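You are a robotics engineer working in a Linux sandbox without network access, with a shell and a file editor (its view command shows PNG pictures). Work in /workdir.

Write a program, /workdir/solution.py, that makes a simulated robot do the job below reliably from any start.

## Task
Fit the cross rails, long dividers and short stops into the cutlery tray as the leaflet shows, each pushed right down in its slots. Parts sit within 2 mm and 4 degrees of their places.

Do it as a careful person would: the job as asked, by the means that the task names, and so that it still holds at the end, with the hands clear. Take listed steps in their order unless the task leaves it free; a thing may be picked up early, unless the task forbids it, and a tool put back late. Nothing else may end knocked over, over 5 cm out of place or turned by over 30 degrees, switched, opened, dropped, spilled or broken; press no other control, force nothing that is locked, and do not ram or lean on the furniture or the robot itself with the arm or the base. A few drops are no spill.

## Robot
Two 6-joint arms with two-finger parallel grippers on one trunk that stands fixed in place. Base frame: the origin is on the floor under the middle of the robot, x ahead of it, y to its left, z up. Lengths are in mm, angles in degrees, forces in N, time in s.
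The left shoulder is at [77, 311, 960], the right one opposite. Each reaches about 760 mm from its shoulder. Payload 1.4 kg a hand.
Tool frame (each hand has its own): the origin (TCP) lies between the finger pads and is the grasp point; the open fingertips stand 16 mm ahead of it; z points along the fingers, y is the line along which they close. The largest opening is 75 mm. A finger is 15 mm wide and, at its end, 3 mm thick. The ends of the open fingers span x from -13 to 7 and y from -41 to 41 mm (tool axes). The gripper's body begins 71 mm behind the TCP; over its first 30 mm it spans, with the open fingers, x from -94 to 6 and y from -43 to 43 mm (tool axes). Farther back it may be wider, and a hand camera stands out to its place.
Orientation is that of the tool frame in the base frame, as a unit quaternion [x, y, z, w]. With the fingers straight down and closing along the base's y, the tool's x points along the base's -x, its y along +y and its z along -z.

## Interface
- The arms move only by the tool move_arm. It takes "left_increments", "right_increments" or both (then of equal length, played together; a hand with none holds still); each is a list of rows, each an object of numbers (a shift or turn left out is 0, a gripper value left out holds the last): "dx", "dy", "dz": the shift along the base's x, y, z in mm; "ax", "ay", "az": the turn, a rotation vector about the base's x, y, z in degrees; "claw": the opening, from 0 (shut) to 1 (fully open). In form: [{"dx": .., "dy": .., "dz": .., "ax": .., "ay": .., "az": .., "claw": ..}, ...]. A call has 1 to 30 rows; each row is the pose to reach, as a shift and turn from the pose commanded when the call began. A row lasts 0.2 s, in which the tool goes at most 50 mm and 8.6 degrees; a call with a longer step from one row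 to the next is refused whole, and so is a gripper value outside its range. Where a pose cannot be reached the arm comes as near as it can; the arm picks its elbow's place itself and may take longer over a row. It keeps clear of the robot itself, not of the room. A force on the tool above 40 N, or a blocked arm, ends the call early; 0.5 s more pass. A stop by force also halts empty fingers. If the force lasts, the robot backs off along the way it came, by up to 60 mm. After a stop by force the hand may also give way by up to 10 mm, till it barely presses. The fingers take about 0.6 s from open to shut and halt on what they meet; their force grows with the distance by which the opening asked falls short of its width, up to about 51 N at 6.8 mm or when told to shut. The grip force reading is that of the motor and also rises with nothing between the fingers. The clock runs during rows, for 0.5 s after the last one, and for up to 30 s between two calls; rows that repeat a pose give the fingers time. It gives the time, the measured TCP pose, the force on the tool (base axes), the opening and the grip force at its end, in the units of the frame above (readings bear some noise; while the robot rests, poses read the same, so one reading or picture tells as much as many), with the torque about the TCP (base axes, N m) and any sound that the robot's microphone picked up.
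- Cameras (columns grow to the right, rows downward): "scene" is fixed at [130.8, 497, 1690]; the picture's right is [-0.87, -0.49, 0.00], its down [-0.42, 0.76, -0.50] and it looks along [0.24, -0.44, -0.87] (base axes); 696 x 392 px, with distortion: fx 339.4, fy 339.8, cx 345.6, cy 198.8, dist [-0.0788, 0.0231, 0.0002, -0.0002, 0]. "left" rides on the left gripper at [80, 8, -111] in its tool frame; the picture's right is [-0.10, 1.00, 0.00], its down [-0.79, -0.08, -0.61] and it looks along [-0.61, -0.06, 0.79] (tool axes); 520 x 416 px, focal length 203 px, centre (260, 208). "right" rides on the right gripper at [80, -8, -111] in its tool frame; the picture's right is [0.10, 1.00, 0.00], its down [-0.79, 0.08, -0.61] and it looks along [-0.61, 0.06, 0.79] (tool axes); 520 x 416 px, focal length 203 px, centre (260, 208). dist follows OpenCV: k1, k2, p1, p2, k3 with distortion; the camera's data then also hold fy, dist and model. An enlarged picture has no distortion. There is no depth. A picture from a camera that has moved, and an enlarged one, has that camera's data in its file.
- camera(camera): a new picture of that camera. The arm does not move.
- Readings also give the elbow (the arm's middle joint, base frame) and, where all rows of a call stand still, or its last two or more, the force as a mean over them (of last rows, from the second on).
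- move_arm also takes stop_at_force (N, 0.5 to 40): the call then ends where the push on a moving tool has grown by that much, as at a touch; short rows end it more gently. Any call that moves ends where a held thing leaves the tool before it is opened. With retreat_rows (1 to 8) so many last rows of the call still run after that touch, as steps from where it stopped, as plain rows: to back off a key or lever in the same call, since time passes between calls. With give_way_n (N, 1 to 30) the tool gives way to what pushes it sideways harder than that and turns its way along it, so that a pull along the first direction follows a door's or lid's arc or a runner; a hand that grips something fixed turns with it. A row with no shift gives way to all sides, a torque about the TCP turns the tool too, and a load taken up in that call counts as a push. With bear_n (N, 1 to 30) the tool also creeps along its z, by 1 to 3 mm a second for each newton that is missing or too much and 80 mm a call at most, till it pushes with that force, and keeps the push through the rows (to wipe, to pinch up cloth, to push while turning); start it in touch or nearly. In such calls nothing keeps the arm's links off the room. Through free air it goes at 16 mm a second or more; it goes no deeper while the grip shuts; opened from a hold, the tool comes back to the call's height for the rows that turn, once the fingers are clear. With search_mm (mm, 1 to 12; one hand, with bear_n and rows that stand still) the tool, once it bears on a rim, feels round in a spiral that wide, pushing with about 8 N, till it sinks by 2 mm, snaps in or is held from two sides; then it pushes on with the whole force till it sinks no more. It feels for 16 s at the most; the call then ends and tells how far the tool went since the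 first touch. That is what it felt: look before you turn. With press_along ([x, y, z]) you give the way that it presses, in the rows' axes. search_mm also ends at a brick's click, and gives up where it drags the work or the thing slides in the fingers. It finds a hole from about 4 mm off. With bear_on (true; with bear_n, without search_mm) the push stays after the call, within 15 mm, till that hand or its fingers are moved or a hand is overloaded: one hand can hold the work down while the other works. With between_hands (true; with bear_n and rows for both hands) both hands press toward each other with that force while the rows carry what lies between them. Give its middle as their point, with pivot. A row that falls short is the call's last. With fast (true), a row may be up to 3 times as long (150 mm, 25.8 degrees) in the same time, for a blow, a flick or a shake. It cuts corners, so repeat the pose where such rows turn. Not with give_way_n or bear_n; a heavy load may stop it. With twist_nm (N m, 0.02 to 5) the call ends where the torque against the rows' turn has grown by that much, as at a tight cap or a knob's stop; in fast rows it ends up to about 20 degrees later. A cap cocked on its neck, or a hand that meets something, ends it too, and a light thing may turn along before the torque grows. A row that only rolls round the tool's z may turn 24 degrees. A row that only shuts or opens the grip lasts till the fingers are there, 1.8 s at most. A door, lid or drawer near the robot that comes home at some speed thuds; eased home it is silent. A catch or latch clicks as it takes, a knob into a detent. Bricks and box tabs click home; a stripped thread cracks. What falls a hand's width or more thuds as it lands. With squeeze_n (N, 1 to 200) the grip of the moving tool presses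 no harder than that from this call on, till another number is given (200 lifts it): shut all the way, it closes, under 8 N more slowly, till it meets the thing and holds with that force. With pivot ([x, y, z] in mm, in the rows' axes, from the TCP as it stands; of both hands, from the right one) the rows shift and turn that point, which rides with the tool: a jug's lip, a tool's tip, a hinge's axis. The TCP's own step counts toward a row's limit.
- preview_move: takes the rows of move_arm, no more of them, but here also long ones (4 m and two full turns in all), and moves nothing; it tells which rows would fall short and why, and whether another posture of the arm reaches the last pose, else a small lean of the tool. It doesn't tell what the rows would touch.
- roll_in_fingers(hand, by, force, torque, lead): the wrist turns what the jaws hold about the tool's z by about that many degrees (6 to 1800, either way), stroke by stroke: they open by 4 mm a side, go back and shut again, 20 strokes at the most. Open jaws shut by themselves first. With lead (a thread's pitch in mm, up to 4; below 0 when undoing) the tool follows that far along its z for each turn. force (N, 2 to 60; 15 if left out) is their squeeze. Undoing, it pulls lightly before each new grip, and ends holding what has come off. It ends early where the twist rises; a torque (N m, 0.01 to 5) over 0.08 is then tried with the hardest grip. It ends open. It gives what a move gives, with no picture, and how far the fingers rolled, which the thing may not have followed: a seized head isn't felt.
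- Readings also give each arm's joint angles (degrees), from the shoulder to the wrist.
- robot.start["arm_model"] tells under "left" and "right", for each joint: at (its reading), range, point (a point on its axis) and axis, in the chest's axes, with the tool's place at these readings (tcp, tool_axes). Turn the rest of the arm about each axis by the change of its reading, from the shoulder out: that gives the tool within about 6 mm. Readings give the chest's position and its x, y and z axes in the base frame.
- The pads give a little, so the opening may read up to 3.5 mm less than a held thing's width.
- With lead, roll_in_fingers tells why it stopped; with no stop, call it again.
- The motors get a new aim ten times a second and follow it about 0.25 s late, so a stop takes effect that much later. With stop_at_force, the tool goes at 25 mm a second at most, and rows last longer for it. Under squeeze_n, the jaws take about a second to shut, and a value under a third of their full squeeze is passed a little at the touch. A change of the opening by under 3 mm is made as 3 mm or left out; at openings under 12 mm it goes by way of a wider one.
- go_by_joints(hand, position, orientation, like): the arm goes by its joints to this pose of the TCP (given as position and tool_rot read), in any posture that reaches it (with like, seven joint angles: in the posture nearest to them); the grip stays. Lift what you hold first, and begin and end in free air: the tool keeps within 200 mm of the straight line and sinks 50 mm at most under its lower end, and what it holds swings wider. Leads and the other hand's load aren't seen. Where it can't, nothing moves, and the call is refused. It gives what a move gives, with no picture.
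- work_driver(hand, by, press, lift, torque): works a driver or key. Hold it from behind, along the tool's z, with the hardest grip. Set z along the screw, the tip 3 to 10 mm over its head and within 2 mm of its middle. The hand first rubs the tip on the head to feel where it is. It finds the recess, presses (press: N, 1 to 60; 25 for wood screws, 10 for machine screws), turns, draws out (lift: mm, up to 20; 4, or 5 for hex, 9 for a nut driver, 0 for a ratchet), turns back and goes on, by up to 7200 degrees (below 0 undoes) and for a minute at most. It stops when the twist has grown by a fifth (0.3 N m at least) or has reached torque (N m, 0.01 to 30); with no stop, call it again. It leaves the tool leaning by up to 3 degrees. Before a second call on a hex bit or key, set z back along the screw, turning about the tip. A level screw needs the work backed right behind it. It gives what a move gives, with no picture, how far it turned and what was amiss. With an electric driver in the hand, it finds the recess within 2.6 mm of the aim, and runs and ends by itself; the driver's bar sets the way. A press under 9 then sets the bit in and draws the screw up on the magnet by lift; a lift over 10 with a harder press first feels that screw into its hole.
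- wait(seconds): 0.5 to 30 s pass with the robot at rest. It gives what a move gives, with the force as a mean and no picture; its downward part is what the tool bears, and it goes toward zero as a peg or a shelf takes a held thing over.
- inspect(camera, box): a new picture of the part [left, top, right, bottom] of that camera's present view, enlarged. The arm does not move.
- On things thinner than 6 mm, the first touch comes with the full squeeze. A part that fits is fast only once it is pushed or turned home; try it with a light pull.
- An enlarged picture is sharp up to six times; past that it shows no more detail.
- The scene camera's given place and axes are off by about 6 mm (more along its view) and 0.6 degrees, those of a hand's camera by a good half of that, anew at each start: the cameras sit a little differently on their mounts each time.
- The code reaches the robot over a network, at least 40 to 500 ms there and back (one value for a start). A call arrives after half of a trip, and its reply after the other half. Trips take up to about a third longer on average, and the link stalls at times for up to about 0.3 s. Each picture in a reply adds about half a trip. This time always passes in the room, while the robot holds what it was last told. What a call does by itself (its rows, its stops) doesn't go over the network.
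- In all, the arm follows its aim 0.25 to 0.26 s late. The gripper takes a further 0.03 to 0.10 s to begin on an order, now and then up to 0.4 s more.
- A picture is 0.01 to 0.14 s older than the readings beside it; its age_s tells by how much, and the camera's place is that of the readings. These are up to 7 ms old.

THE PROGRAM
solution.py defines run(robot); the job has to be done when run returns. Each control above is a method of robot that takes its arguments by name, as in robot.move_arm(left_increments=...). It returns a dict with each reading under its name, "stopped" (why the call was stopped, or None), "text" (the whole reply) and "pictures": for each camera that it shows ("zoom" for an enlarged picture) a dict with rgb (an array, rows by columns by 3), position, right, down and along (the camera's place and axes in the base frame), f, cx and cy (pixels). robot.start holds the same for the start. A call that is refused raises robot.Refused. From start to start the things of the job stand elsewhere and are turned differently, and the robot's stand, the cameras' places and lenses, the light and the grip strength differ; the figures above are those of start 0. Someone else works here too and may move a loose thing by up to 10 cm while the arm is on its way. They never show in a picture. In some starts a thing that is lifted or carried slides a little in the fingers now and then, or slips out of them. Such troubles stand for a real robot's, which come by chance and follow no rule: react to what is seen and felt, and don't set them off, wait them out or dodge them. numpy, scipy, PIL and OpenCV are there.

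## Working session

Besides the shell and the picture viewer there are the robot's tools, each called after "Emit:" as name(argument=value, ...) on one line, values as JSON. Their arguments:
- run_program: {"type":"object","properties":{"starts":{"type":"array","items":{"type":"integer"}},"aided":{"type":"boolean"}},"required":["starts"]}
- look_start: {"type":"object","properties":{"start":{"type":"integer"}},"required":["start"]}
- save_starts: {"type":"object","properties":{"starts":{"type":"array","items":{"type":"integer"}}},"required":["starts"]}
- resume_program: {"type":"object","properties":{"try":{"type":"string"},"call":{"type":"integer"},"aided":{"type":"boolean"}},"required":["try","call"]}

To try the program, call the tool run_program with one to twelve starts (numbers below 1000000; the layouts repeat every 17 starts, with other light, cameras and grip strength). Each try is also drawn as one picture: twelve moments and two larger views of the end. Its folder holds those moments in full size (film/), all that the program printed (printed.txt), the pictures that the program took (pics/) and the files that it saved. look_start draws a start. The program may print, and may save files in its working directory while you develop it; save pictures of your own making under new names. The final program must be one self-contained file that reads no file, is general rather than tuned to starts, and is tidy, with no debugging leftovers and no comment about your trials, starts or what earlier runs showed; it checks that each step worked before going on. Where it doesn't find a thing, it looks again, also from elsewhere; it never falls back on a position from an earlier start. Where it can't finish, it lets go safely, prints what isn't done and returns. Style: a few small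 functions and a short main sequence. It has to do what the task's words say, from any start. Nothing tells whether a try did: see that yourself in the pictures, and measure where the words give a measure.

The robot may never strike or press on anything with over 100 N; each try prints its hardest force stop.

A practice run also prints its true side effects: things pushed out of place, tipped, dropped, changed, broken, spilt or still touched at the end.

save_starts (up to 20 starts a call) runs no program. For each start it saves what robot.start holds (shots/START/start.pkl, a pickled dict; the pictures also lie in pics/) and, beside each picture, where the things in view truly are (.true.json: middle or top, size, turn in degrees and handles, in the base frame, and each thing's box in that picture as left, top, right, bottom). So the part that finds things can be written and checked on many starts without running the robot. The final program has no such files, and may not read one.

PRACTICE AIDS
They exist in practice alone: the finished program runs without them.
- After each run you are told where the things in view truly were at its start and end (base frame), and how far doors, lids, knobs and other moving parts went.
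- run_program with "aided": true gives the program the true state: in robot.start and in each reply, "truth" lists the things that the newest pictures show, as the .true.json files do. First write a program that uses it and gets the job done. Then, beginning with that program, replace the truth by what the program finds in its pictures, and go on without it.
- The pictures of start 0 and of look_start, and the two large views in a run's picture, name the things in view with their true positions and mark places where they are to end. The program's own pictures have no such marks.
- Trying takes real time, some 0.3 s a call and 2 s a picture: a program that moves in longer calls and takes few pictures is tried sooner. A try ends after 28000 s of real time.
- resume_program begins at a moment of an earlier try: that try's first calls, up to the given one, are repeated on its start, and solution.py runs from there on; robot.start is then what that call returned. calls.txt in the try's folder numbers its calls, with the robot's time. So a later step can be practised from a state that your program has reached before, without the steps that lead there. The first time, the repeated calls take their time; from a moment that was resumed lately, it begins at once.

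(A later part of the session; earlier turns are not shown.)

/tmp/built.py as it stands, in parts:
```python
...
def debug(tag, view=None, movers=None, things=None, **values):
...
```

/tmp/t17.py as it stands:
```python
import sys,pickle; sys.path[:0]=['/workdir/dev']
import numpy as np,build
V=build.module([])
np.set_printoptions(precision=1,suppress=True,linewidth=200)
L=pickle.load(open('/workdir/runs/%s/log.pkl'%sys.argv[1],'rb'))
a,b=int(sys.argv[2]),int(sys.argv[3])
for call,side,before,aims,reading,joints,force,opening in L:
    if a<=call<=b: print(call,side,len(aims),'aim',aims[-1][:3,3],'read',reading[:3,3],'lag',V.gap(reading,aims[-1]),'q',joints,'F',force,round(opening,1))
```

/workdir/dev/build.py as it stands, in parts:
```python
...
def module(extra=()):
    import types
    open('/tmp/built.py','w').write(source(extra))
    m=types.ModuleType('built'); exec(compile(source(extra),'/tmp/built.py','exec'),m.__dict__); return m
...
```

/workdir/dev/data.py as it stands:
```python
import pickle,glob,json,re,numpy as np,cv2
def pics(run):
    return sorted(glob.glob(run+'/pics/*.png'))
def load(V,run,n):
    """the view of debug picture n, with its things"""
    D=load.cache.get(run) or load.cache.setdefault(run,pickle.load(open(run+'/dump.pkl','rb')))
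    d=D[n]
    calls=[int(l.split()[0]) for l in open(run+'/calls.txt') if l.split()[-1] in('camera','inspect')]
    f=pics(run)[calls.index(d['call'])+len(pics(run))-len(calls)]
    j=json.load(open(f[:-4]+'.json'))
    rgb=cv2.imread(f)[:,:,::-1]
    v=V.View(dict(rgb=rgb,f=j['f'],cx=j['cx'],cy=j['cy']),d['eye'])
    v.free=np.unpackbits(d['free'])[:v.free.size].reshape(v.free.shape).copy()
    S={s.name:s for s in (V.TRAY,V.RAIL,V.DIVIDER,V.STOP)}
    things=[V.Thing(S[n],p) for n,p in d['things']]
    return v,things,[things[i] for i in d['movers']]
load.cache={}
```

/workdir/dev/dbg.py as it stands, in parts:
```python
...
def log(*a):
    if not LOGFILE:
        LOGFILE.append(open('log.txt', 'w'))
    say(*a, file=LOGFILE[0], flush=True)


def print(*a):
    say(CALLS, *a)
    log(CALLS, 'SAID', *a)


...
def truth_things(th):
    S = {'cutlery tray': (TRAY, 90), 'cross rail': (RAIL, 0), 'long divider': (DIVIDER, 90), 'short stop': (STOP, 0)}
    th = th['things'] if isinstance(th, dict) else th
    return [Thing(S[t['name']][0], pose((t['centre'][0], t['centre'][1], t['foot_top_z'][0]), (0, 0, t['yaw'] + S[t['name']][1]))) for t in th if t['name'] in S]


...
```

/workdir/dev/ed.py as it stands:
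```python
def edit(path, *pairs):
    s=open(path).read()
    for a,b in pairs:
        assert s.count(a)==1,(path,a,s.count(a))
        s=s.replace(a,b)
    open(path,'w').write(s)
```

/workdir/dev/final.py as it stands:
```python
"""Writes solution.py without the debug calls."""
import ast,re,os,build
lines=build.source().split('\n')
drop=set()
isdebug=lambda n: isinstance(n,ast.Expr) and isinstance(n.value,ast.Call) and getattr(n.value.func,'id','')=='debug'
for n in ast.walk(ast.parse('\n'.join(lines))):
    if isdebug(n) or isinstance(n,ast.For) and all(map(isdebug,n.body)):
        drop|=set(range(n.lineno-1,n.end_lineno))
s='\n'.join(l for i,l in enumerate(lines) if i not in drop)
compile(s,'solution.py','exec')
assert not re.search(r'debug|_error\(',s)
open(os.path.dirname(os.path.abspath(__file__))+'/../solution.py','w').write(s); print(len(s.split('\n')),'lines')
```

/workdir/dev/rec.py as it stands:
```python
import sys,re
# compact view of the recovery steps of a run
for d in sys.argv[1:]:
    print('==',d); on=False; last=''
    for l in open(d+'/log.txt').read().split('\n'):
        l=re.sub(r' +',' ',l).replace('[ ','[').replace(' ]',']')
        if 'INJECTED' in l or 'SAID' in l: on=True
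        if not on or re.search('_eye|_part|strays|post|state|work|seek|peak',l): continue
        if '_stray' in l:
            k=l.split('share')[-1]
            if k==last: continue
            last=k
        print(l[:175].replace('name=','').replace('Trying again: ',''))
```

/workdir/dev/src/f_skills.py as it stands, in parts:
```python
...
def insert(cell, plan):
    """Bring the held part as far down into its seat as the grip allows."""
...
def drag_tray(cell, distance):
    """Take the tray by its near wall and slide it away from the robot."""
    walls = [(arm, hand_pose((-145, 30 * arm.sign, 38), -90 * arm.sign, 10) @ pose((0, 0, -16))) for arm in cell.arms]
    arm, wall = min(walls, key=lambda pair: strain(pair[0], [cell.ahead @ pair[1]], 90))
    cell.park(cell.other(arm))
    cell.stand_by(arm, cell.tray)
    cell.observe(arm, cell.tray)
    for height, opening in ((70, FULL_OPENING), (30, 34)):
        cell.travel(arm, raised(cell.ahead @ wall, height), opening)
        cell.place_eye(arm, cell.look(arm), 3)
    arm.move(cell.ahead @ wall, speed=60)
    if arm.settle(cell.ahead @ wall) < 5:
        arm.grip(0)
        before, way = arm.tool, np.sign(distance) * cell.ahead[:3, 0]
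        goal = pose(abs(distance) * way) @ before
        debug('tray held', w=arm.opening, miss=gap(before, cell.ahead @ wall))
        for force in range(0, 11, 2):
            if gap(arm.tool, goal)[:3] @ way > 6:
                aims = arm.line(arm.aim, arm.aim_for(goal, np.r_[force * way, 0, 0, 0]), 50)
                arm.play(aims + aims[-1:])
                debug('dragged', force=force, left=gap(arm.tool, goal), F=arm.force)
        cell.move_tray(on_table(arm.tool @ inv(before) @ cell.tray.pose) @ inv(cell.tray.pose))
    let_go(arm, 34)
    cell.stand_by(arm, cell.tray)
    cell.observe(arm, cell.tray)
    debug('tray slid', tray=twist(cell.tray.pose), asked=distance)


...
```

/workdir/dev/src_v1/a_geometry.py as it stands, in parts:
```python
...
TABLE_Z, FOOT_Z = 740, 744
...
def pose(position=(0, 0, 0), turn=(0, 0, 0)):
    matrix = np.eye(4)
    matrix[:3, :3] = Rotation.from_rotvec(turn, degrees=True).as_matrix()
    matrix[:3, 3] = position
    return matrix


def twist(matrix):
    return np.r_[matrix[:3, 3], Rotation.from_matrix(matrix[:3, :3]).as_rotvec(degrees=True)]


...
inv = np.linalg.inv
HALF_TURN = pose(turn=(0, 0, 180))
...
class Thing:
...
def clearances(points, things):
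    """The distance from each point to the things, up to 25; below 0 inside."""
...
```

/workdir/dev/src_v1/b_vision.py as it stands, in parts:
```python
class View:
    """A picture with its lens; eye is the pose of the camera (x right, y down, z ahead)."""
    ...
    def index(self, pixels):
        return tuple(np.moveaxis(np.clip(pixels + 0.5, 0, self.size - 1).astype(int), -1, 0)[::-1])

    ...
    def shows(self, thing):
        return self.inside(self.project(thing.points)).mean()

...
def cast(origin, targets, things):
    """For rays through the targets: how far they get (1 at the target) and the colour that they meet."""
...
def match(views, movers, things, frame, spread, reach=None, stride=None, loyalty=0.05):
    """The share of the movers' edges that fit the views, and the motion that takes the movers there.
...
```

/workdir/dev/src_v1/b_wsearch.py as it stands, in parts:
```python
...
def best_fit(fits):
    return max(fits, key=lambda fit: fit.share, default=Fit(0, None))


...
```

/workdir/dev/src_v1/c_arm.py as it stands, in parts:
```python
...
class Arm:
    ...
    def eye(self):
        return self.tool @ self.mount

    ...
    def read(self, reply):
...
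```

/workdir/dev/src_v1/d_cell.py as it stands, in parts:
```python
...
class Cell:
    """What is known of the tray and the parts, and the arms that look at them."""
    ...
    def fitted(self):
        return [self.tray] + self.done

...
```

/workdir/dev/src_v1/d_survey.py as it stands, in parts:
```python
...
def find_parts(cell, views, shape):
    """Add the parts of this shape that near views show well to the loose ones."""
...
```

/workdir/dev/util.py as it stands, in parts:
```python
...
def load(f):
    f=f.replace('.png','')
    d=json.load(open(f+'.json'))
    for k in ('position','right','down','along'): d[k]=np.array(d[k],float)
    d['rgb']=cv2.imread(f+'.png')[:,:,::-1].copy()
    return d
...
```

```bash
cd /workdir/runs; sed -n '179,672p' 030_start238/log.txt | grep -v "_eye.jpg\|_part.jpg" | cut -c1-175 | head -90
```

```text
[74] ===== name=cross rail arm=right cost=14.99 seat=[-10.   0.] width=10.0 lean=45.0 giver=0
[77] lengthwise share=0.95 moved=[-0.2  0.   0.1  0.   0.   0. ]
[83] shut miss=[ 1.  -0.1 -0.4 -0.1  0.5 -0.4] w=9.0
[86] post tool=[360.1  72.6 976.3] heading=-15.0 joints=[ 37.   -1.7 115.8  25.7 102.5  17.3] cost=5.0 options=34
[89] state x=-3.13 y=[-1.7 -6.7] h=[74.8 72.8] F=[-0.1 -0.2  0.4] slip=[ 1.  -0.1 -0.6 -0.   0.5 -0. ] err=[-0.  -0.2 -0.2  0. ]
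[96] state x=2.42 y=[-1.7 -1.2] h=[56.5 56.5] F=[ 2.2  1.1 -0.5] slip=[ 1.  -0.  -0.3 -0.   0.6 -0. ] err=[ 0.4 -0.4 -0.5  1. ]
[100] state x=1.48 y=[0.5 0.8] h=[54.  53.5] F=[ 5.1  1.4 -0.6] slip=[ 1.  -0.  -0.2 -0.   0.7 -0. ] err=[ 0.5 -0.4 -0.2  1. ]
[101] work offset=[ 1.5  0.  50.   0.   0.   0. ] push=[  0.    0.   -3.    0.  -62.1   0. ] shake=[0 0 0]
[104] state x=0.92 y=[-0.6 -0.4] h=[47.7 47.2] F=[0.6 1.  1. ] slip=[ 1.  -0.4 -0.2 -0.   0.7 -0.1] err=[-0.1 -1.5 -0.6  1. ]
[104] work offset=[ 0.   0.  47.   0.  -1.7  0. ] push=[-0.7  0.  -3.   0.   0.   0. ] shake=[0. 1. 0.]
[108] state x=-0.58 y=[-0.2 -1.4] h=[33.  34.1] F=[2.1 2.1 0.4] slip=[ 0.9  0.   0.1 -0.   0.8 -0.1] err=[ 0.4 -0.8 -0.5  1. ]
[108] work offset=[0.  0.  7.5 0.  0.  0. ] push=[ 0  0 -3  0  0  0] shake=[0 0 0]
[111] state x=-0.89 y=[ 0.7 -2.7] h=[4.  2.4] F=[0.7 1.2 0.7] slip=[ 1.2  0.6  0.6 -0.   0.7  0.2] err=[ 0.2 -0.9 -1.8  0. ]
[111] work offset=[0. 0. 0. 0. 0. 0.] push=[ 0  0 -3  0  0  0] shake=[0 0 0]
[114] state x=-0.82 y=[-0.4 -2.4] h=[-0.4 -2. ] F=[-1.6 -0.8  2.1] slip=[ 1.2  0.1  0.7 -0.   0.7  0.1] err=[ 0.3 -1.4 -2.2  0. ]
[114] work offset=[0. 0. 0. 0. 0. 0.] push=[ 0  0 -8  0  0  0] shake=[0 0 0]
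[120] state x=-0.24 y=[-0.4  0.1] h=[-0.1 -0.2] home=0.81 err=[ 0.8 -0.1 -0.1  0. ]
[131] strays scores=[ -15.5  -96.5 -126.8 -144.6 -154.  -181.8 -263.4 -392.4 -426.7 -565.8]
[131] lengthwise share=0.43 moved=[-83.3   0.    0.1   0.    0.2  -0. ]
[131] stayed share=0.43 best=0.62
[131] d185_stray.jpg share=0.62 at=[192.5 -28.9  15.5  51.2 -30.8 -75.2] err=[173.  199.7  -0.2  55.1   0. ]
[131] d186_stray.jpg share=0.62 at=[192.5 -28.9  15.5  51.2 -30.8 -75.2] err=[173.  199.7  -0.2  55.1   0. ]
[131] d187_stray.jpg share=0.62 at=[192.5 -28.9  15.5  51.2 -30.8 -75.2] err=[173.  199.7  -0.2  55.1   0. ]
[140] strays scores=[ 117.3    0.     0.     0.     0.     0.     0.     0.   -74.3 -382.7]
[140] lengthwise share=0.39 moved=[-81.2  -0.3   0.3   0.   -0.1  -0. ]
[140] stayed share=0.39 best=0.67
[140] d254_stray.jpg share=0.67 at=[ 152.2  -64.8   45.3 -100.8   88.7  -47.5] err=[172.3 171.7   0.5 126.4   0. ]
[140] d255_stray.jpg share=0.67 at=[ 152.2  -64.8   45.3 -100.8   88.7  -47.5] err=[172.3 171.7   0.5 126.4   0. ]
[140] d256_stray.jpg share=0.67 at=[ 152.2  -64.8   45.3 -100.8   88.7  -47.5] err=[172.3 171.7   0.5 126.4   0. ]
[151] seek share=0.39 moved=[-28.9  11.   -1.1   0.3   0.3   0.9]
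[152] strays scores=[13862.5  7846.3  5243.6  4954.6  3736.1  3510.8  2484.2   987.3   684.8     0. ]
[152] lengthwise share=0.21 moved=[-80.   0.   0.  -0.  -0.   0.]
[152] stayed share=0.21 best=0.56
[152] d324_stray.jpg share=0.56 at=[ 108.6 -323.1   40.4   44.5   -6.   -25.5] err=[102.2 -24.5  28.2  44.5   0. ]
[152] d325_stray.jpg share=0.56 at=[ 108.6 -323.1   40.4   44.5   -6.   -25.5] err=[102.2 -24.5  28.2  44.5   0. ]
[152] d326_stray.jpg share=0.56 at=[ 108.6 -323.1   40.4   44.5   -6.   -25.5] err=[102.2 -24.5  28.2  44.5   0. ]
[156] peak score=0.34 at=[ 537.  -207.     0.6]
[156] peak score=0.31 at=[ 585. -249.    2.]
[156] peak score=0.2 at=[ 717. -288.    2.]
[156] peak score=0.15 at=[ 654.  -351.     3.4]
[156] peak score=0.14 at=[ 540.  -282.    -2.2]
[156] peak score=0.13 at=[ 834.  -228.    11.7]
[156] peak score=0.12 at=[ 783.  -165.    18.7]
[156] peak score=0.11 at=[ 516.  -294.     4.8]
[156] lengthwise share=0.51 moved=[-88.6   0.1  -0.    0.    0.    0. ]
[156] found name=long divider share=0.51 views=1 at=[ 587.5 -289.5  745.5    0.     0.     0.7] err=[52.  -0.   0.6  0.   0.  -0.1]
[156] lengthwise share=0.84 moved=[54.1  0.   0.3  0.   0.  -0.1]
[156] found name=long divider share=0.84 views=1 at=[ 533.3 -290.5  746.5    0.    -0.  -179.3] err=[ -2.2  -0.2   1.4  -0.    0.  179.9]
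[156] ===== name=long divider arm=left cost=24.23 seat=[ 0.  51.5] width=6.0 lean=30.0 giver=6.0
[159] lengthwise share=0.76 moved=[-40.5  -0.1   0.3  -0.   -0.1  -0.1]
[164] shut miss=[ 0.6  1.2 -0.2 -0.1  0.2  0.1] w=5.4
[167] post tool=[329.6  69.9 996.4] heading=-15.0 joints=[ 41.2  -7.4 116.7  31.1 105.4  20.4] cost=4.63 options=30
[170] lengthwise share=0.57 moved=[46.8  0.  -0.2  0.1  0.1  0. ]
[170] state x=53.83 y=[9.4 4.4] h=[-1.7 -2. ] F=[-1.1 -1.1 -1.9] slip=[ 34.7   0.3 -33.1   0.3   0.   -0.2] err=[ 1.4  0.5 -0.5  7. ]
[172] lengthwise share=0.88 moved=[-63.    0.3   0.1  -0.    0.    0.1]
[177] shut miss=[-0.8  0.5  0.4 -0.2  0.  -0.1] w=5.4
[182] post tool=[ 485.3 -114.4  979.2] heading=75.0 joints=[ 15.3  28.5  75.   49.4  52.2 -51.9] cost=3.53 options=32
[185] state x=-5.04 y=[ 0.2 -1.9] h=[70.8 67.2] F=[-1.7  1.1 -0.2] slip=[-0.8  0.   0.4  0.   0.   0. ] err=[-61.7   0.7  -0.    1. ]
[191] state x=-0.36 y=[-1.4 -2.3] h=[54.  52.9] F=[-0.6  0.8 -0.2] slip=[-0.8  0.   0.4 -0.   0.   0. ] err=[-62.3   0.7  -0.6   1. ]
[196] state x=1.12 y=[0.3 0.5] h=[55.7 54.2] F=[-0.5 -0.6 -0.1] slip=[-0.8  0.   0.4  0.   0.   0. ] err=[-61.8   0.9  -0.1   1. ]
[197] work offset=[ 1.5  0.  50.   0.   0.   0. ] push=[  0.    0.   -3.    0.  -86.1   0. ] shake=[0 0 0]
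[200] lengthwise share=0.72 moved=[62.5  0.1  0.1  0.  -0.1  0. ]
[200] state x=62.79 y=[0.5 0.7] h=[49.4 48.7] F=[-1.8  0.6  1.6] slip=[-54.9  -0.1  31.2   0.1  -0.2  -0. ] err=[-0.1  1.1 -0.9  0. ]
[203] state x=58.57 y=[2.6 3.4] h=[57.8 50.8] F=[ 1.2 -0.5  0.2] slip=[-55.2  -0.1  31.2   0.   -0.2   0. ] err=[ 0.2  0.2 -0.7  1. ]
[208] state x=0.59 y=[2.1 2.3] h=[54.2 52.9] F=[ 0.2 -0.3 -0.6] slip=[-55.3   0.1  31.5  -0.   -0.1  -0.1] err=[ 0.7  0.7 -1.5  0. ]
[213] state x=2.05 y=[0.1 0.1] h=[55.4 55.5] F=[-0.7  0.6  0.9] slip=[-55.5   0.   31.7  -0.   -0.1  -0.1] err=[ 1.   0.6 -1.5  0. ]
[214] work offset=[ 1.5  0.  50.   0.   0.   0. ] push=[  0.    0.   -3.    0.  -86.1   0. ] shake=[0 0 0]
[217] state x=-2.01 y=[1.  0.8] h=[47.6 43.8] F=[0.5 0.7 1.2] slip=[-55.3   0.1  31.8  -0.   -0.1  -0.1] err=[ 0.3  0.4 -1.3  1. ]
[217] work offset=[ 0.   0.  47.   0.   1.2  0. ] push=[ 1.5  0.  -4.   0.   0.   0. ] shake=[  0.   1. 287.]
[220] state x=-1.72 y=[0.5 0.6] h=[42.3 32.5] F=[ 0.6  0.2 -0.2] slip=[-55.3   0.1  31.6  -0.1  -0.1  -0.1] err=[ 0.1  0.1 -0.6  2. ]
[220] work offset=[ 0.   0.  11.4  0.   0.   0. ] push=[ 0  0 -3  0  0  0] shake=[0 0 0]
[223] state x=-1.15 y=[0.7 1.1] h=[12.2  8.4] F=[-0.3 -1.   3.8] slip=[-55.7   0.4  31.4  -0.2  -0.2   0. ] err=[ 0.2  1.6 -0.7  1. ]
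[223] work offset=[0. 0. 0. 0. 0. 0.] push=[ 0  0 -3  0  0  0] shake=[0 0 0]
[226] state x=-0.87 y=[0.8 1.1] h=[10.7 10.3] F=[-3.   2.   9.5] slip=[-55.8   0.5  31.2  -0.3  -0.2  -0. ] err=[ 1.2  1.4 -0.5  0. ]
[226] work offset=[ 0.   0.  10.5  0.   0.   0. ] push=[ 0  0 -4  0  0  0] shake=[  1.4   1.4 140. ]
[229] state x=-0.7 y=[0.5 0.3] h=[11.  10.3] F=[-0.6  0.6  4.8] slip=[-56.    0.4  31.1  -0.2  -0.3  -0. ] err=[ 0.4  0.8 -0.3  0. ]
[229] work offset=[ 0.   0.  10.7  0.   0.   0. ] push=[ 0  0 -4  0  0  0] shake=[  1.8   1.8 180. ]
[232] state x=-0.52 y=[ 0.4 -0.4] h=[11.1 10.6] F=[1.1 0.4 4.8] slip=[-56.2   0.3  30.9  -0.2  -0.4  -0. ] err=[ 0.5  0.5 -0.1  0. ]
[232] work offset=[ 0.   0.  10.9  0.   0.   0. ] push=[ 0  0 -4  0  0  0] shake=[  2.2   2.2 220. ]
[235] state x=-0.53 y=[ 0.5 -0.6] h=[11.2 10.9] F=[0.4 0.3 5.1] slip=[-56.4   0.3  30.8  -0.2  -0.5  -0.1] err=[0.5 0.4 0.  0. ]
[235] work offset=[ 0.  0. 11.  0.  0.  0.] push=[ 0  0 -4  0  0  0] shake=[  2.6   2.6 260. ]
[238] state x=-0.39 y=[ 0.4 -0.5] h=[11.2 10.8] F=[ 1.5 -0.3  5.1] slip=[-56.5   0.4  30.6  -0.2  -0.7  -0.1] err=[ 0.7  0.4 -0.   0. ]
[243] state x=-0.06 y=[-0.   0.1] h=[20.1  0.8] home=0.73 err=[ 0.6  0.4 -0.6  4. ]
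[252] state x=-0.05 y=[0.3 0.2] h=[17.1  4.1] home=0.77 err=[ 0.1  0.8 -0.5  3. ]
[260] state x=-0.0 y=[ 0.1 -0.2] h=[14.6  6.8] home=0.73 err=[-0.3  0.4 -0.3  2. ]
[268] state x=0.01 y=[ 0.1 -0.2] h=[11.7  9.9] home=0.74 err=[-1.8  0.4 -0.2  1. ]
[268] SAID Trying again: a long divider is not seen right down in its slots.
[287] strays scores=[17008.1 16693.9 16640.5 16002.6 15912.4 15844.6 15727.3 15725.1 15652.4 15193.6]
[287] lengthwise share=0.76 moved=[ 0. -0. -0. -0. -0. -0.]
[287] stayed share=0.76 best=0.97
```

View /workdir/runs/030_start238/film.png

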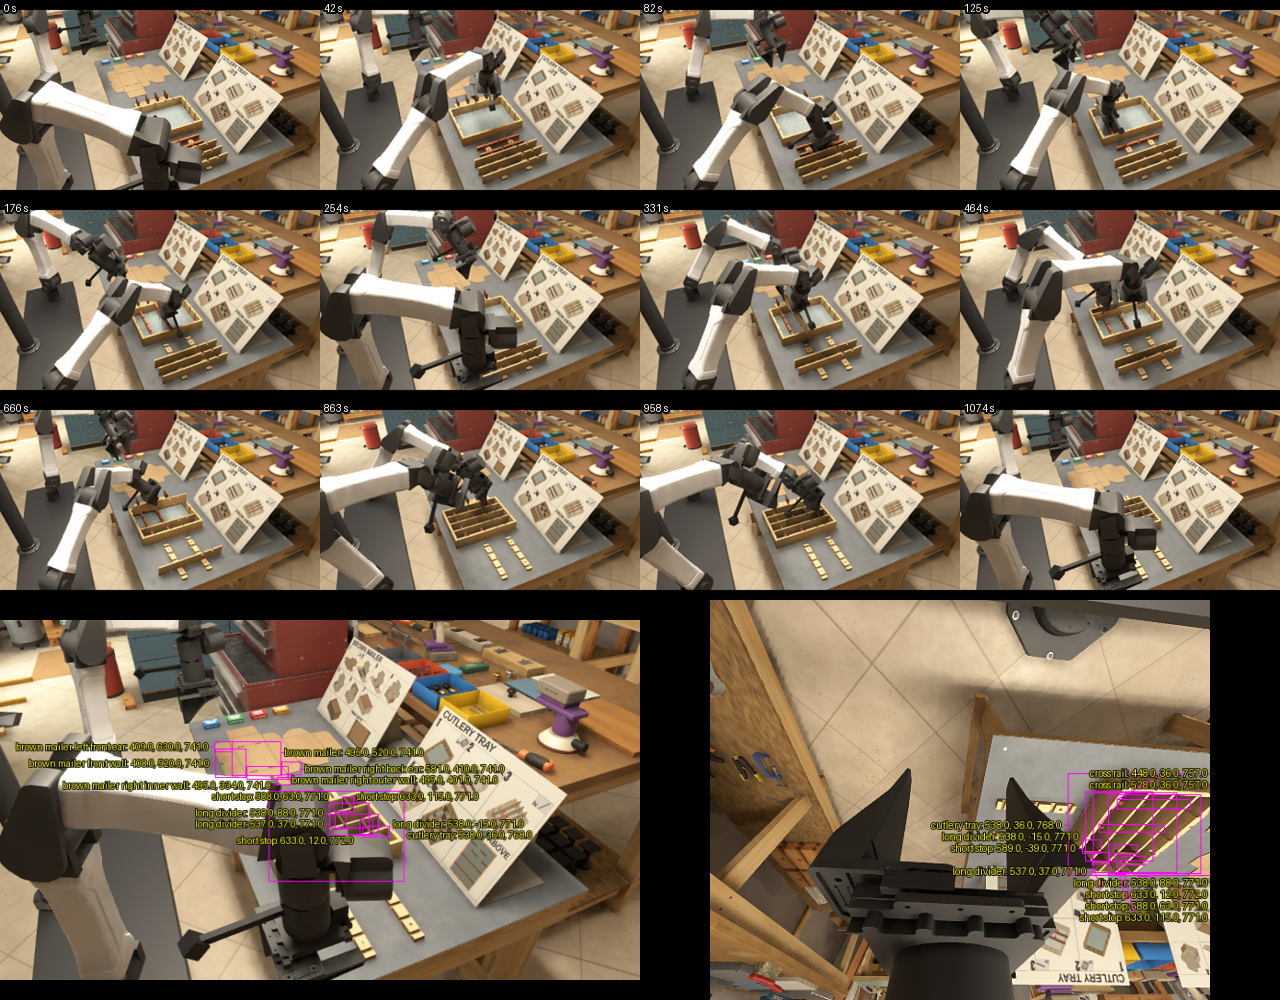

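```bash
cd /workdir/runs; sed -n '1,122p' 030_start238/log.txt | grep "found\|peak\|lengthwise" | cut -c1-150 | sed -n '1,60p' | grep -A30 -B9 "long divider" | grep -v "short stop" | head -40; sed -n '440,466p' 030_start238/log.txt | cut -c1-130; grep -n "def find_parts" -A28 ../dev/src/d_survey.py
```

```text
[26] peak score=0.43 at=[ 537.  -207.     0.6]
[26] peak score=0.35 at=[ 591.  -246.     0.6]
[26] peak score=0.29 at=[ 534. -288.    2.]
[26] peak score=0.16 at=[ 567.  -144.     0.6]
[26] peak score=0.12 at=[ 390.  -252.    -0.8]
[26] peak score=0.12 at=[ 513. -180.    2.]
[26] peak score=0.12 at=[ 510.  -276.    -6.4]
[26] peak score=0.12 at=[696.   24.   89.8]
[26] lengthwise share=0.76 moved=[-0.1  0.1 -0.   0.1 -0.  -0. ]
[26] found name=long divider share=0.76 views=2 at=[ 534.  -207.8  744.1    0.2   -0.1    0.8] err=[ 1.1  0.2 -0.9  0.2 -0.1  0. ]
[26] lengthwise share=0.62 moved=[-0. -0. -0. -0.  0. -0.]
[26] found name=long divider share=0.62 views=2 at=[ 533.3 -207.7  744.1    0.1    0.3 -179.3] err=[  0.3   0.3  -0.9  -0.2  -0.3 180. ]
[26] lengthwise share=0.92 moved=[-0.4 -0.1  0.2 -0.  -0.1 -0. ]
[26] found name=long divider share=0.92 views=1 at=[ 538.1 -246.2  740.8   -0.1   -0.1    0.5] err=[ 4.7  1.7 -4.2 -0.1 -0.1 -0.2]
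[26] lengthwise share=0.79 moved=[-0.1 -0.1  0.  -0.  -0.  -0. ]
[26] found name=long divider share=0.79 views=1 at=[ 539.2 -246.3  741.3    0.    -0.  -179.4] err=[  5.7   1.6  -3.7  -0.    0.  179.8]
[26] found name=long divider share=0.0 views=0 at=[ 534. -288.  744.    0.    0.    2.] err=[ 0.  -0.  -1.   0.   0.   1.2]
[26] found name=long divider share=0.24 views=2 at=[ 567.  -144.   744.     0.     0.     0.6] err=[34.9 63.5 -1.   0.   0.  -0.2]
[26] found name=long divider share=0.0 views=0 at=[ 510.  -276.   744.     0.     0.    -6.4] err=[-23.8  12.3  -1.    0.    0.   -7.1]
[26] lengthwise share=0.83 moved=[88.  -0.   0.1  0.  -0.1 -0.1]
[26] found name=long divider share=0.83 views=2 at=[683.7  76.8 739.4   0.2  -0.2  91. ] err=[154.5 282.8  -5.7   0.2  -0.2  90.3]
[26] lengthwise share=0.77 moved=[-24.  -0.   0.   0.   0.  -0.]
[26] found name=long divider share=0.77 views=2 at=[687.6  73.9 735.8   0.3   0.3 -89. ] err=[158.3 279.8  -9.2   0.3   0.3 -89.7]
[26] peak score=0.32 at=[609. 201. -90.]
[26] peak score=0.25 at=[555. 201. -90.]
[26] peak score=0.24 at=[444. 198. -90.]
[26] peak score=0.19 at=[501.  201.   88.6]
[26] peak score=0.16 at=[ 633.  -294.    -4.3]
[26] peak score=0.15 at=[774.   75.   52.9]
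[26] peak score=0.11 at=[432.  168.   52.9]
[26] peak score=0.09 at=[870.  -93.  -25.7]
[26] lengthwise share=0.81 moved=[ 0.  -0.  -0.  -0.  -0.1  0. ]
[26] lengthwise share=0.79 moved=[ 0.  -0.   0.  -0.1 -0.1  0. ]
[26] lengthwise share=0.88 moved=[ 0.1 -0.1 -0.1  0.   0.  -0. ]
[26] lengthwise share=0.83 moved=[ 0.   0.  -0.1  0.   0.  -0. ]
[152] d319_part.jpg share=0.55 moved=[18.8 -3.6 -0.8  8.6 -0.5 -0.2]
[152] d320_part.jpg share=0.55 moved=[18.8 -3.6 -0.8  8.6 -0.5 -0.2]
[152] d321_part.jpg share=0.49 moved=[ 0.2  0.5  0.1 -1.3  0.3  0.1]
[152] d322_part.jpg share=0.49 moved=[ 0.2  0.5  0.1 -1.3  0.3  0.1]
[152] d323_part.jpg share=0.49 moved=[ 0.2  0.5  0.1 -1.3  0.3  0.1]
[152] stayed share=0.21 best=0.56
[152] d324_stray.jpg share=0.56 at=[ 108.6 -323.1   40.4   44.5   -6.   -25.5] err=[102.2 -24.5  28.2  44.5   0. ]
[152] d325_stray.jpg share=0.56 at=[ 108.6 -323.1   40.4   44.5   -6.   -25.5] err=[102.2 -24.5  28.2  44.5   0. ]
[152] d326_stray.jpg share=0.56 at=[ 108.6 -323.1   40.4   44.5   -6.   -25.5] err=[102.2 -24.5  28.2  44.5   0. ]
[154] d327_eye.jpg share=0.95 moved=[ 2.9 -2.1  0.5  0.3  0.2 -0.1]
[156] d328_eye.jpg share=0.95 moved=[ 1.6 -4.2 -0.3 -0.2  0.  -0.1]
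[156] peak score=0.34 at=[ 537.  -207.     0.6]
[156] peak score=0.31 at=[ 585. -249.    2.]
[156] peak score=0.2 at=[ 717. -288.    2.]
[156] peak score=0.15 at=[ 654.  -351.     3.4]
[156] peak score=0.14 at=[ 540.  -282.    -2.2]
[156] peak score=0.13 at=[ 834.  -228.    11.7]
[156] peak score=0.12 at=[ 783.  -165.    18.7]
[156] peak score=0.11 at=[ 516.  -294.     4.8]
[156] d329_part.jpg share=0.42 moved=[-40.9   0.9   1.5   0.    0.   -1.3]
[156] lengthwise share=0.51 moved=[-88.6   0.1  -0.    0.    0.    0. ]
[156] found name=long divider share=0.51 views=1 at=[ 587.5 -289.5  745.5    0.     0.     0.7] err=[52.  -0.   0.6  0.   0.  -0.1
[156] d330_part.jpg share=0.61 moved=[0.1 0.3 0.6 0.  0.  0.1]
[156] lengthwise share=0.84 moved=[54.1  0.   0.3  0.   0.  -0.1]
[156] found name=long divider share=0.84 views=1 at=[ 533.3 -290.5  746.5    0.    -0.  -179.3] err=[ -2.2  -0.2   1.4  -0.    0. 
[156] ===== name=long divider arm=left cost=24.23 seat=[ 0.  51.5] width=6.0 lean=30.0 giver=6.0
[159] d331_eye.jpg share=0.92 moved=[-4.9 -4.2 -1.1  0.5 -0.4 -0.3]
46:def find_parts(cell, views, shape):
47-    """Add the parts of this shape that near views show well to the loose ones."""
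48-    def fitted(part, place, near):
49-        part.pose, turn = place, 200 / shape.size[0]
50-        lattice = (shape.size[0] / 5, 8, 4, 0, 0, 3 * turn), (3, 2, 4, 1, 1, turn)
51-        share = cell.see_part(part, near, place, (3, 3, 3, 0.3, 0.3, turn), *lattice)
52-        share = cell.see_lengthwise(part, near) if share > 0.4 else share
53-        debug('found', name=shape.name, share=share, views=len(near), at=twist(part.pose), err=find_error(cell, part))
54-        return Fit(share, part.pose)
55-
56-    for place in part_places(views, shape, cell.tray):
57-        others, part = cell.things, Thing(shape, place @ WAYS_ROUND[int(place[:3, 0] @ cell.tray.pose[:3, 0] < 0)])
58-        if cell.lacks(shape) and clearances(part.points, others).min() > 1:
59-            near = [view for view in views if view.shows(part) > 0.6 and np.linalg.norm((view.eye - place)[:2, 3]) < 330]
60-            near = sorted(near, key=lambda view: np.linalg.norm((view.eye - place)[:2, 3]))[:2]
61-            cell.loose.append(part)
62-            best = fitted(part, part.pose, near)
63-            if shape is DIVIDER and best.share > 0.5:
64-                turned = fitted(part, best.pose @ HALF_TURN, near)
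65-                best = turned if turned.share > best.share + 0.15 else best
66-            part.pose = best.pose
67-            if best.share < 0.6 or part.pose[2, 3] > FOOT_Z + 5 or clearances(part.points, others).min() < 0:
68-                cell.loose.remove(part)
69-
70-
71-def look_at(cell, target, distance=360, earlier=(), times=None):
72-    """A view of the target from above and from elsewhere than the earlier ones, as a list that is empty if no hand gets there."""
73-    def cost(option):
74-        arm, tool = option
```

```bash
cd /workdir/dev; cat /tmp/t13.py | head -50; ls; ls ../runs/030_start238/pics | head -8; nproc; grep -n "def shows" -A3 src/b_vision.py; grep -n "shows(" src/*.py | cut -c1-170
```

```text
import sys,time,pickle; sys.path[:0]=['/tmp','/workdir/dev']
import numpy as np,cv2,build,data,os
os.chdir('/tmp')
V=build.module(['dbg.py'])
V.debug=lambda tag,*a,**k: None
class R: pass
for run,n in [a.split(':') for a in sys.argv[1:]]:
    D=pickle.load(open('/workdir/runs/%s/dump.pkl'%run,'rb'))[int(n)]
    S={s.name:s for s in (V.TRAY,V.RAIL,V.DIVIDER,V.STOP)}
    things=[V.Thing(S[k],p) for k,p in D['things']]
    r=R(); r.start=pickle.load(open('/workdir/shots/%s/start.pkl'%run.split('start')[1],'rb'))
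    cell=V.Cell(r); cell.tray=things[0]
    for t in things[1:]:
        seats=[s for s in V.SEATS[t.shape] if np.linalg.norm((cell.tray.pose@s-t.pose)[:3,3])<3]
        if seats: cell.tick_off(t,seats[0])
        else: cell.loose.append(t)
    part=things[D['movers'][0]]; part.strayed=True
    def show():
        t=time.time()
        p=V.next_plan(cell,part.shape)
        print(run,part.shape.name,np.round(V.twist(V.inv(cell.tray.pose)@part.pose)),'best %.0f'%p.cost,p.arm and p.arm.side,end=' ')
        if p.giver:
            g=p.giver; tool=part.pose@g.take
            print('giver %.0f w %.0f at %s open %.0f down %.0f apart %.0f'%(g.cost,g.grip.width,np.round(V.apply(g.take,V.TIP)),g.opening,np.degrees(np.arccos(-tool[2,2])),V.hands_apart(g,p)),end=' ')
        print('t %.1f'%(time.time()-t),flush=True)
    show()
    t=time.time()
    o=sorted(V.shoves(cell,part),key=V.by_cost)
    for s in o[:3]: print('   shove %.0f'%s.cost,s.arm.side,np.round(s.shift[:3,3]),np.round(V.apply(V.inv(cell.tray.pose)@s.tool,V.TIP)),round(V.yaw(s.tool@V.DOWN)),round(np.degrees(np.arccos(-s.tool[2,2]))))
    print('   t %.1f'%(time.time()-t))
    if o:
        part.pose=o[0].shift@part.pose; show()
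base.py
build.py
data.py
dbg.py
draw.py
ed.py
exp1.py
exp2.py
exp3.py
exp5.py
exp6.py
exp7.py
exp8.py
exp9.py
final.py
final_v1.txt
full.py
inject.py
kin.py
mont.py
plans.py
rec.py
sim.py
src
src_v1
st.py
util.py
vis.py
000_left.json
000_left.png
000_right.json
000_right.png
000_scene.json
000_scene.png
003_left.json
003_left.png
2
27:    def shows(self, thing):
28-        return self.inside(self.project(thing.points)).mean()
29-
30-    def hide(self, lumps):
src/b_vision.py:27:    def shows(self, thing):
src/b_wsearch.py:71:        debug('tray', view, [tray], [tray], share=share, shown=view.shows(tray), at=twist(tray.pose))
src/b_wsearch.py:72:        return Fit(share * (view.shows(tray) > 0.75), tray.pose)
src/d_cell.py:110:            return (8 * (1 - view.shows(part)) + 6 * end_on + max(0, 90 - room) / 5 + max(0, beyond) / 10
src/d_survey.py:59:            near = [view for view in views if view.shows(part) > 0.6 and np.linalg.norm((view.eye - place)[:2, 3]) < 330]
src/d_survey.py:77:        tray_seen = min(0.5, View(arm.lens, eye).shows(cell.tray))
```

```bash
cd /workdir/dev; cat build.py; python3 - <<'EOF'
from ed import edit
edit('src/d_survey.py',
("""            near = [view for view in views if view.shows(part) > 0.6 and np.linalg.norm((view.eye - place)[:2, 3]) < 330]
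""","""            near = [view for view in views if view.shows(part) > 0.6 and np.linalg.norm((view.eye - place)[:2, 3]) < 330]
"""),
("""                turned = fitted(part, best.pose @ HALF_TURN, near)
                best = turned""","""                turned = fitted(part, best.pose @ HALF_TURN, near)
                best = best_fit([best, fitted(part, turned.pose @ HALF_TURN, near)])
                best = turned"""),
("""            if best.share < 0.6 or part.pose[2, 3] > FOOT_Z + 5 or clearances(part.points, others).min() < 0:
""","""            hidden = min([(cast(view.eye[:3, 3], part.points, cell.fitted)[0] < 1).mean() for view in near], default=1)
            debug('kept', share=best.share, hidden=hidden, clear=clearances(part.points, others).min())
            if best.share < 0.6 or hidden > 0.5 or part.pose[2, 3] > FOOT_Z + 5 or clearances(part.points, others).min() < 0:
"""))
EOF
grep -n "debug('eye'" -B3 -A4 src/d_cell.py; ls ../shots | tr '\n' ' '; ls ../shots/0 ../shots/0/pics; ls -d ../runs/*/dump.pkl | cut -d/ -f3 | tail -45 | tr '\n' ' '
```

```text
import sys,glob,os
d=os.path.dirname(os.path.abspath(__file__))
def source(extra=()):
    parts=[open(f).read().strip() for f in sorted(glob.glob(d+'/src/*.py'))]+[open(d+'/'+e).read().strip() for e in extra]
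    return '\n\n\n'.join(parts)+'\n'
def module(extra=()):
    import types
    open('/tmp/built.py','w').write(source(extra))
    m=types.ModuleType('built'); exec(compile(source(extra),'/tmp/built.py','exec'),m.__dict__); return m
if __name__=='__main__':
    s=source(sys.argv[1:]); compile(s,'solution.py','exec')
    open(d+'/../solution.py','w').write(s); print(len(s.split('\n')),'lines')
126-            view.eye = inv(motion) @ view.eye
127-            share, motion = match([view], self.fitted, self.things, view.eye, spread)
128-            view.eye = inv(motion) @ view.eye
129:        debug('eye', view, self.fitted, self.things, share=share, moved=gap(arm.tool, view.eye @ inv(arm.mount)))
130-        if share > 0.68:
131-            arm.correct(view.eye @ inv(arm.eye))
132-        view.eye = arm.eye
133-        return share > 0.68
0 1 10 11 12 13 14 15 16 17 18 19 2 20 21 22 23 24 25 26 27 28 29 3 30 31 32 33 34 35 36 37 38 39 4 40 41 42 43 44 45 46 47 48 49 5 50 51 52 53 54 55 56 6 7 8 9 ../shots/0:
pics
start.pkl

../shots/0/pics:
000_left.json
000_left.png
000_left.true.json
000_right.json
000_right.png
000_right.true.json
000_scene.json
000_scene.png
000_scene.true.json
022_start5 022_start8 022_start9 023_start100 023_start101 023_start102 023_start103 023_start104 023_start105 023_start106 023_start115 024_start115 025_start123 025_start132 025_start5 025_start8 025_start9 026_start200 026_start201 026_start203 026_start204 026_start205 026_start206 026_start207 026_start208 026_start209 026_start210 026_start211 028_start213 028_start218 029_start17 029_start22 029_start224 029_start225 029_start226 029_start227 029_start228 029_start229 029_start235 029_start238 029_start32 029_start46 030_start235 030_start238 030_start242 
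```

```bash
cd /workdir/dev; cat > replay.py <<'EOF'
"""Replays find_parts on the recorded survey views."""
import sys,pickle,json,glob,re,os
sys.path.insert(0,'/workdir/dev')
import numpy as np,cv2,build
os.chdir('/tmp')
V=build.module(['dbg.py'])
REC=[]
V.debug=V._debug=lambda tag,*a,**k: REC.append((tag,k)) if tag=='kept' else None
class R: pass
def truth(start):
    things={}
    for f in glob.glob('/workdir/shots/%d/pics/*.true.json'%(start%17)):
        for t in V.truth_things(json.load(open(f))): things[tuple(np.round(t.pose[:3,3]))]=t
    return list(things.values())
for run in sys.argv[1:]:
    d='/workdir/runs/'+run; start=int(run.split('start')[1])
    D=pickle.load(open(d+'/dump.pkl','rb'))
    lines=open(d+'/log.txt').read().split('=====')[0].split('\n')
    r=R(); r.start=pickle.load(open('/workdir/shots/0/start.pkl','rb'))
    cell=V.Cell(r); views=[]; groups=[]
    for l in lines:
        m=re.match(r'\[(\d+)\] d(\d+)_eye.jpg share=([\d.]+)',l)
        if m and float(m[3])>0.68:
            e=D[int(m[2])]; f=glob.glob(d+'/pics/%03d_*.png'%e['call'])[0]
            p=json.load(open(f[:-4]+'.json')); p['rgb']=cv2.imread(f)[:,:,::-1]
            v=V.View(p,e['eye']); v.free=np.unpackbits(e['free'])[:v.free.size].reshape(v.free.shape); views.append(v)
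            cell.tray=V.Thing(V.TRAY,e['things'][0][1])
        if ' peak ' in l and len(views) not in groups: groups.append(len(views))
    T=truth(start); tray=[t for t in T if t.shape is V.TRAY][0].pose
    out=[]; hid=[]
    for n in groups:
        for shape in filter(cell.lacks,V.SEATS):
            REC.clear(); V.find_parts(cell,views[:n],shape)
            hid+=['%s:%.2f/%.2f'%(shape.name[6],k['share'],k['hidden']) for _,k in REC if k['share']>0.6 and k['hidden']>0.25]
    for p in cell.loose:
        mine=tray@V.inv(cell.tray.pose)@p.pose
        same=[t for t in T if t.shape is p.shape]
        e=V.twist(V.inv(min(same,key=lambda t:np.linalg.norm(t.pose[:3,3]-mine[:3,3])).pose)@mine) if same else np.full(6,99)
        if np.abs(e[:3]).max()>7 or (p.shape is V.DIVIDER and abs(e[5])>5): out.append((p.shape.name,np.round(e).tolist()))
    print(run,groups,len(cell.loose),'of',len(T)-1,out,hid,flush=True)
EOF
R=$(ls -d ../runs/02[689]*/dump.pkl ../runs/030*/dump.pkl| cut -d/ -f3); A=$(echo "$R" | awk 'NR%2==0'); B=$(echo "$R" | awk 'NR%2==1'); (OMP_NUM_THREADS=1 timeout 560 python3 replay.py $A > /tmp/ra.txt 2>&1 &  OMP_NUM_THREADS=1 timeout 560 python3 replay.py $B > /tmp/rb.txt 2>&1; wait); cat /tmp/ra.txt /tmp/rb.txt | cut -c1-220
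```

```text
Traceback (most recent call last):
  File "/workdir/dev/replay.py", line 24, in <module>
    e=D[int(m[2])]; f=glob.glob(d+'/pics/%03d_*.png'%e['call'])[0]
                      ~~~~~~~~~~~~~~~~~~~~~~~~~~~~~~~~~~~~~~~~~^^^
IndexError: list index out of range
Traceback (most recent call last):
  File "/workdir/dev/replay.py", line 24, in <module>
    e=D[int(m[2])]; f=glob.glob(d+'/pics/%03d_*.png'%e['call'])[0]
                      ~~~~~~~~~~~~~~~~~~~~~~~~~~~~~~~~~~~~~~~~~^^^
IndexError: list index out of range
```

```bash
cd /workdir/runs; ls 030_start238/pics/*.png | head -12 | xargs -n1 basename | tr '\n' ' '; grep -n "camera\|inspect" 030_start238/calls.txt | head -8; grep -n "pics" ../dev/rec.py ../dev/data.py /tmp/t17.py | head
```

```text
000_left.png 000_right.png 000_scene.png 003_left.png 006_left.png 009_left.png 011_left.png 014_left.png 018_right.png 021_right.png 024_right.png 026_right.png 3:3 4.7 s camera
5:5 10.7 s camera
7:7 16.4 s camera
9:9 19.9 s camera
11:11 22.1 s camera
14:14 29.7 s camera
16:16 36.0 s camera
18:18 41.8 s camera
../dev/data.py:2:def pics(run):
../dev/data.py:3:    return sorted(glob.glob(run+'/pics/*.png'))
../dev/data.py:9:    f=pics(run)[calls.index(d['call'])+len(pics(run))-len(calls)]
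```

```bash
cd /workdir/dev; python3 - <<'EOF'
from ed import edit
edit('replay.py',("f=glob.glob(d+'/pics/%03d_*.png'%e['call'])[0]","f=P[calls.index(e['call'])]"),
("    r=R();","""    calls=[int(l.split()[0]) for l in open(d+'/calls.txt') if l.split()[-1] in('camera','inspect')]
    P=sorted(glob.glob(d+'/pics/*.png'),key=lambda f:(int(os.path.basename(f).split('_')[0]),f))[-len(calls):]
    r=R();"""))
EOF
R=$(ls -d ../runs/02[689]*/dump.pkl ../runs/030*/dump.pkl| cut -d/ -f3); A=$(echo "$R" | awk 'NR%2==0'); B=$(echo "$R" | awk 'NR%2==1'); (OMP_NUM_THREADS=1 timeout 560 python3 replay.py $A > /tmp/ra.txt 2>&1 &  OMP_NUM_THREADS=1 timeout 560 python3 replay.py $B > /tmp/rb.txt 2>&1; wait); cat /tmp/ra.txt /tmp/rb.txt | cut -c1-220
```

```text
Traceback (most recent call last):
  File "/workdir/dev/replay.py", line 35, in <module>
    REC.clear(); V.find_parts(cell,views[:n],shape)
                 ~~~~~~~~~~~~^^^^^^^^^^^^^^^^^^^^^^
  File "/tmp/built.py", line 960, in find_parts
    for place in part_places(views, shape, cell.tray):
                 ~~~~~~~~~~~^^^^^^^^^^^^^^^^^^^^^^^^^
  File "/tmp/built.py", line 407, in part_places
    top, side = colour_map(views, FOOT_Z + height, shape.colours[:1], 330), colour_map(views, FOOT_Z + 0.6 * height, shape.colours, 330)
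                ~~~~~~~~~~^^^^^^^^^^^^^^^^^^^^^^^^^^^^^^^^^^^^^^^^^^^^^^^^
  File "/tmp/built.py", line 340, in colour_map
    return (total / count).astype(np.float32)
           ^^^^^^^^^^^^^^^^^^^^^^
AttributeError: 'float' object has no attribute 'astype'
Traceback (most recent call last):
  File "/workdir/dev/replay.py", line 35, in <module>
    REC.clear(); V.find_parts(cell,views[:n],shape)
                 ~~~~~~~~~~~~^^^^^^^^^^^^^^^^^^^^^^
  File "/tmp/built.py", line 960, in find_parts
    for place in part_places(views, shape, cell.tray):
                 ~~~~~~~~~~~^^^^^^^^^^^^^^^^^^^^^^^^^
  File "/tmp/built.py", line 407, in part_places
    top, side = colour_map(views, FOOT_Z + height, shape.colours[:1], 330), colour_map(views, FOOT_Z + 0.6 * height, shape.colours, 330)
                ~~~~~~~~~~^^^^^^^^^^^^^^^^^^^^^^^^^^^^^^^^^^^^^^^^^^^^^^^^
  File "/tmp/built.py", line 340, in colour_map
    return (total / count).astype(np.float32)
           ^^^^^^^^^^^^^^^^^^^^^^
AttributeError: 'float' object has no attribute 'astype'
```

```bash
cd /workdir/dev; sed -i "s/if ' peak ' in l and/if ' found ' in l and/" replay.py
R=$(ls -d ../runs/02[689]*/dump.pkl ../runs/030*/dump.pkl| cut -d/ -f3); A=$(echo "$R" | awk 'NR%2==0'); B=$(echo "$R" | awk 'NR%2==1'); (OMP_NUM_THREADS=1 timeout 560 python3 replay.py $A > /tmp/ra.txt 2>&1 &  OMP_NUM_THREADS=1 timeout 560 python3 replay.py $B > /tmp/rb.txt 2>&1; wait); cat /tmp/ra.txt /tmp/rb.txt | cut -c1-200
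```

```text
026_start201 [8, 10] 9 of 9 [] []
026_start204 [10, 12] 9 of 9 [] ['i:0.96/0.25']
026_start206 [10] 9 of 9 [] []
026_start208 [10, 12] 9 of 9 [] []
026_start210 [10, 12] 9 of 9 [] []
028_start213 [10, 11, 13] 9 of 9 [] ['i:0.96/0.32']
029_start17 [11, 13] 9 of 9 [] ['i:0.86/0.62']
029_start224 [10] 9 of 9 [] []
029_start226 [10] 9 of 9 [] []
029_start228 [10, 12] 9 of 9 [] []
029_start235 [8, 10] 9 of 9 [] []
029_start32 [10] 9 of 9 [] []
030_start235 [8, 10] 9 of 9 [] []
030_start242 [10, 12] 9 of 9 [] []
026_start200 [10] 9 of 9 [] []
026_start203 [10] 9 of 9 [] []
026_start205 [10, 12] 9 of 9 [] []
026_start207 [10] 9 of 9 [] []
026_start209 [10] 9 of 9 [] []
026_start211 [10, 12] 9 of 9 [] []
028_start218 [10, 12] 9 of 9 [] []
029_start22 [10] 9 of 9 [] []
029_start225 [10, 12] 9 of 9 [] []
029_start227 [10, 12, 14, 16] 9 of 9 [] ['i:0.91/0.34']
029_start229 [10] 9 of 9 [] []
029_start238 [10, 12] 9 of 9 [] []
029_start46 [10, 11] 9 of 9 [] []
030_start238 [10] 8 of 9 [] ['i:0.83/0.59']
```

```bash
cd /workdir/dev; sed -i 's/hidden > 0.5 or/hidden > 0.45 or/' src/d_survey.py; python3 - <<'EOF'
import json,glob
for s in (6,23,40):
    for f in glob.glob('/workdir/shots/%d/pics/000_scene.true.json'%s):
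        t=json.load(open(f)); t=t['things'] if isinstance(t,dict) else t
        print(s,[(x['centre'],x['yaw']) for x in t if x['name']=='cutlery tray'])
EOF
sed -i 's/"""Take the tray by its near wall and slide it away from the robot."""/"""Take the tray by its near wall and slide it this far from the robot, pushing harder till it is there."""/' src/f_skills.py
python3 final.py; diff final_v1.txt ../solution.py; python3 -c "import pyflakes" 2>&1 | tail -1
```

```text
6 [([393.0, -185.0, 768.0], -91.0)]
23 [([393.0, -185.0, 768.0], -91.0)]
40 [([393.0, -185.0, 768.0], -91.0)]
1597 lines
957a958
>                 best = best_fit([best, fitted(part, turned.pose @ HALF_TURN, near)])
960c961,962
<             if best.share < 0.6 or part.pose[2, 3] > FOOT_Z + 5 or clearances(part.points, others).min() < 0:
---
>             hidden = min([(cast(view.eye[:3, 3], part.points, cell.fitted)[0] < 1).mean() for view in near], default=1)
>             if best.share < 0.6 or hidden > 0.45 or part.pose[2, 3] > FOOT_Z + 5 or clearances(part.points, others).min() < 0:
1045c1047
< PULL = 45
---
> PULL = 42
1287c1289
<     cost, arm, tool, shift, part = push
---
>     _, arm, tool, shift, part = push
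1333,1334c1335
<     along, across, heights = offset(cell, plan)
<     return along, across, heights
---
>     return offset(cell, plan)
1462,1463c1463
<     along, across, heights = offset(cell, plan)
<     return heights.max() if share > 0.5 else np.inf
---
>     return offset(cell, plan)[2].max() if share > 0.5 else np.inf
1493,1494c1493,1494
< def slide_tray(cell, distance):
<     """Take the tray by its near wall and slide it away from the robot."""
---
> def drag_tray(cell, distance):
>     """Take the tray by its near wall and slide it this far from the robot, pushing harder till it is there."""
1506,1508c1506,1511
<         before, goal = arm.tool, cell.ahead @ pose((distance, 0, -1)) @ wall
<         arm.move(goal, speed=50)
<         arm.settle(goal, 3, 2)
---
>         before, way = arm.tool, np.sign(distance) * cell.ahead[:3, 0]
>         goal = pose(abs(distance) * way) @ before
>         for force in range(0, 11, 2):
>             if gap(arm.tool, goal)[:3] @ way > 6:
>                 aims = arm.line(arm.aim, arm.aim_for(goal, np.r_[force * way, 0, 0, 0]), 50)
>                 arm.play(aims + aims[-1:])
1514a1518,1526
> def slide_tray(cell, goal):
>     """Drag the tray lengthwise till its middle is seen abreast of this point."""
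>     for _ in range(3):
>         distance = np.clip(apply(inv(cell.ahead), goal)[0], -PULL, 2 * PULL)
>         if abs(distance) < 12:
>             return
>         drag_tray(cell, distance)
> 
> 
1565c1577
<     pulled = too_far(cell, STOP)
---
>     home, pulled = cell.middle, too_far(cell, STOP)
1567c1579
<         slide_tray(cell, -PULL)
---
>         slide_tray(cell, apply(cell.ahead, (-PULL, 0, 0)))
1572c1584
<             slide_tray(cell, PULL)
---
>             slide_tray(cell, home)
ModuleNotFoundError: No module named 'pyflakes'
```

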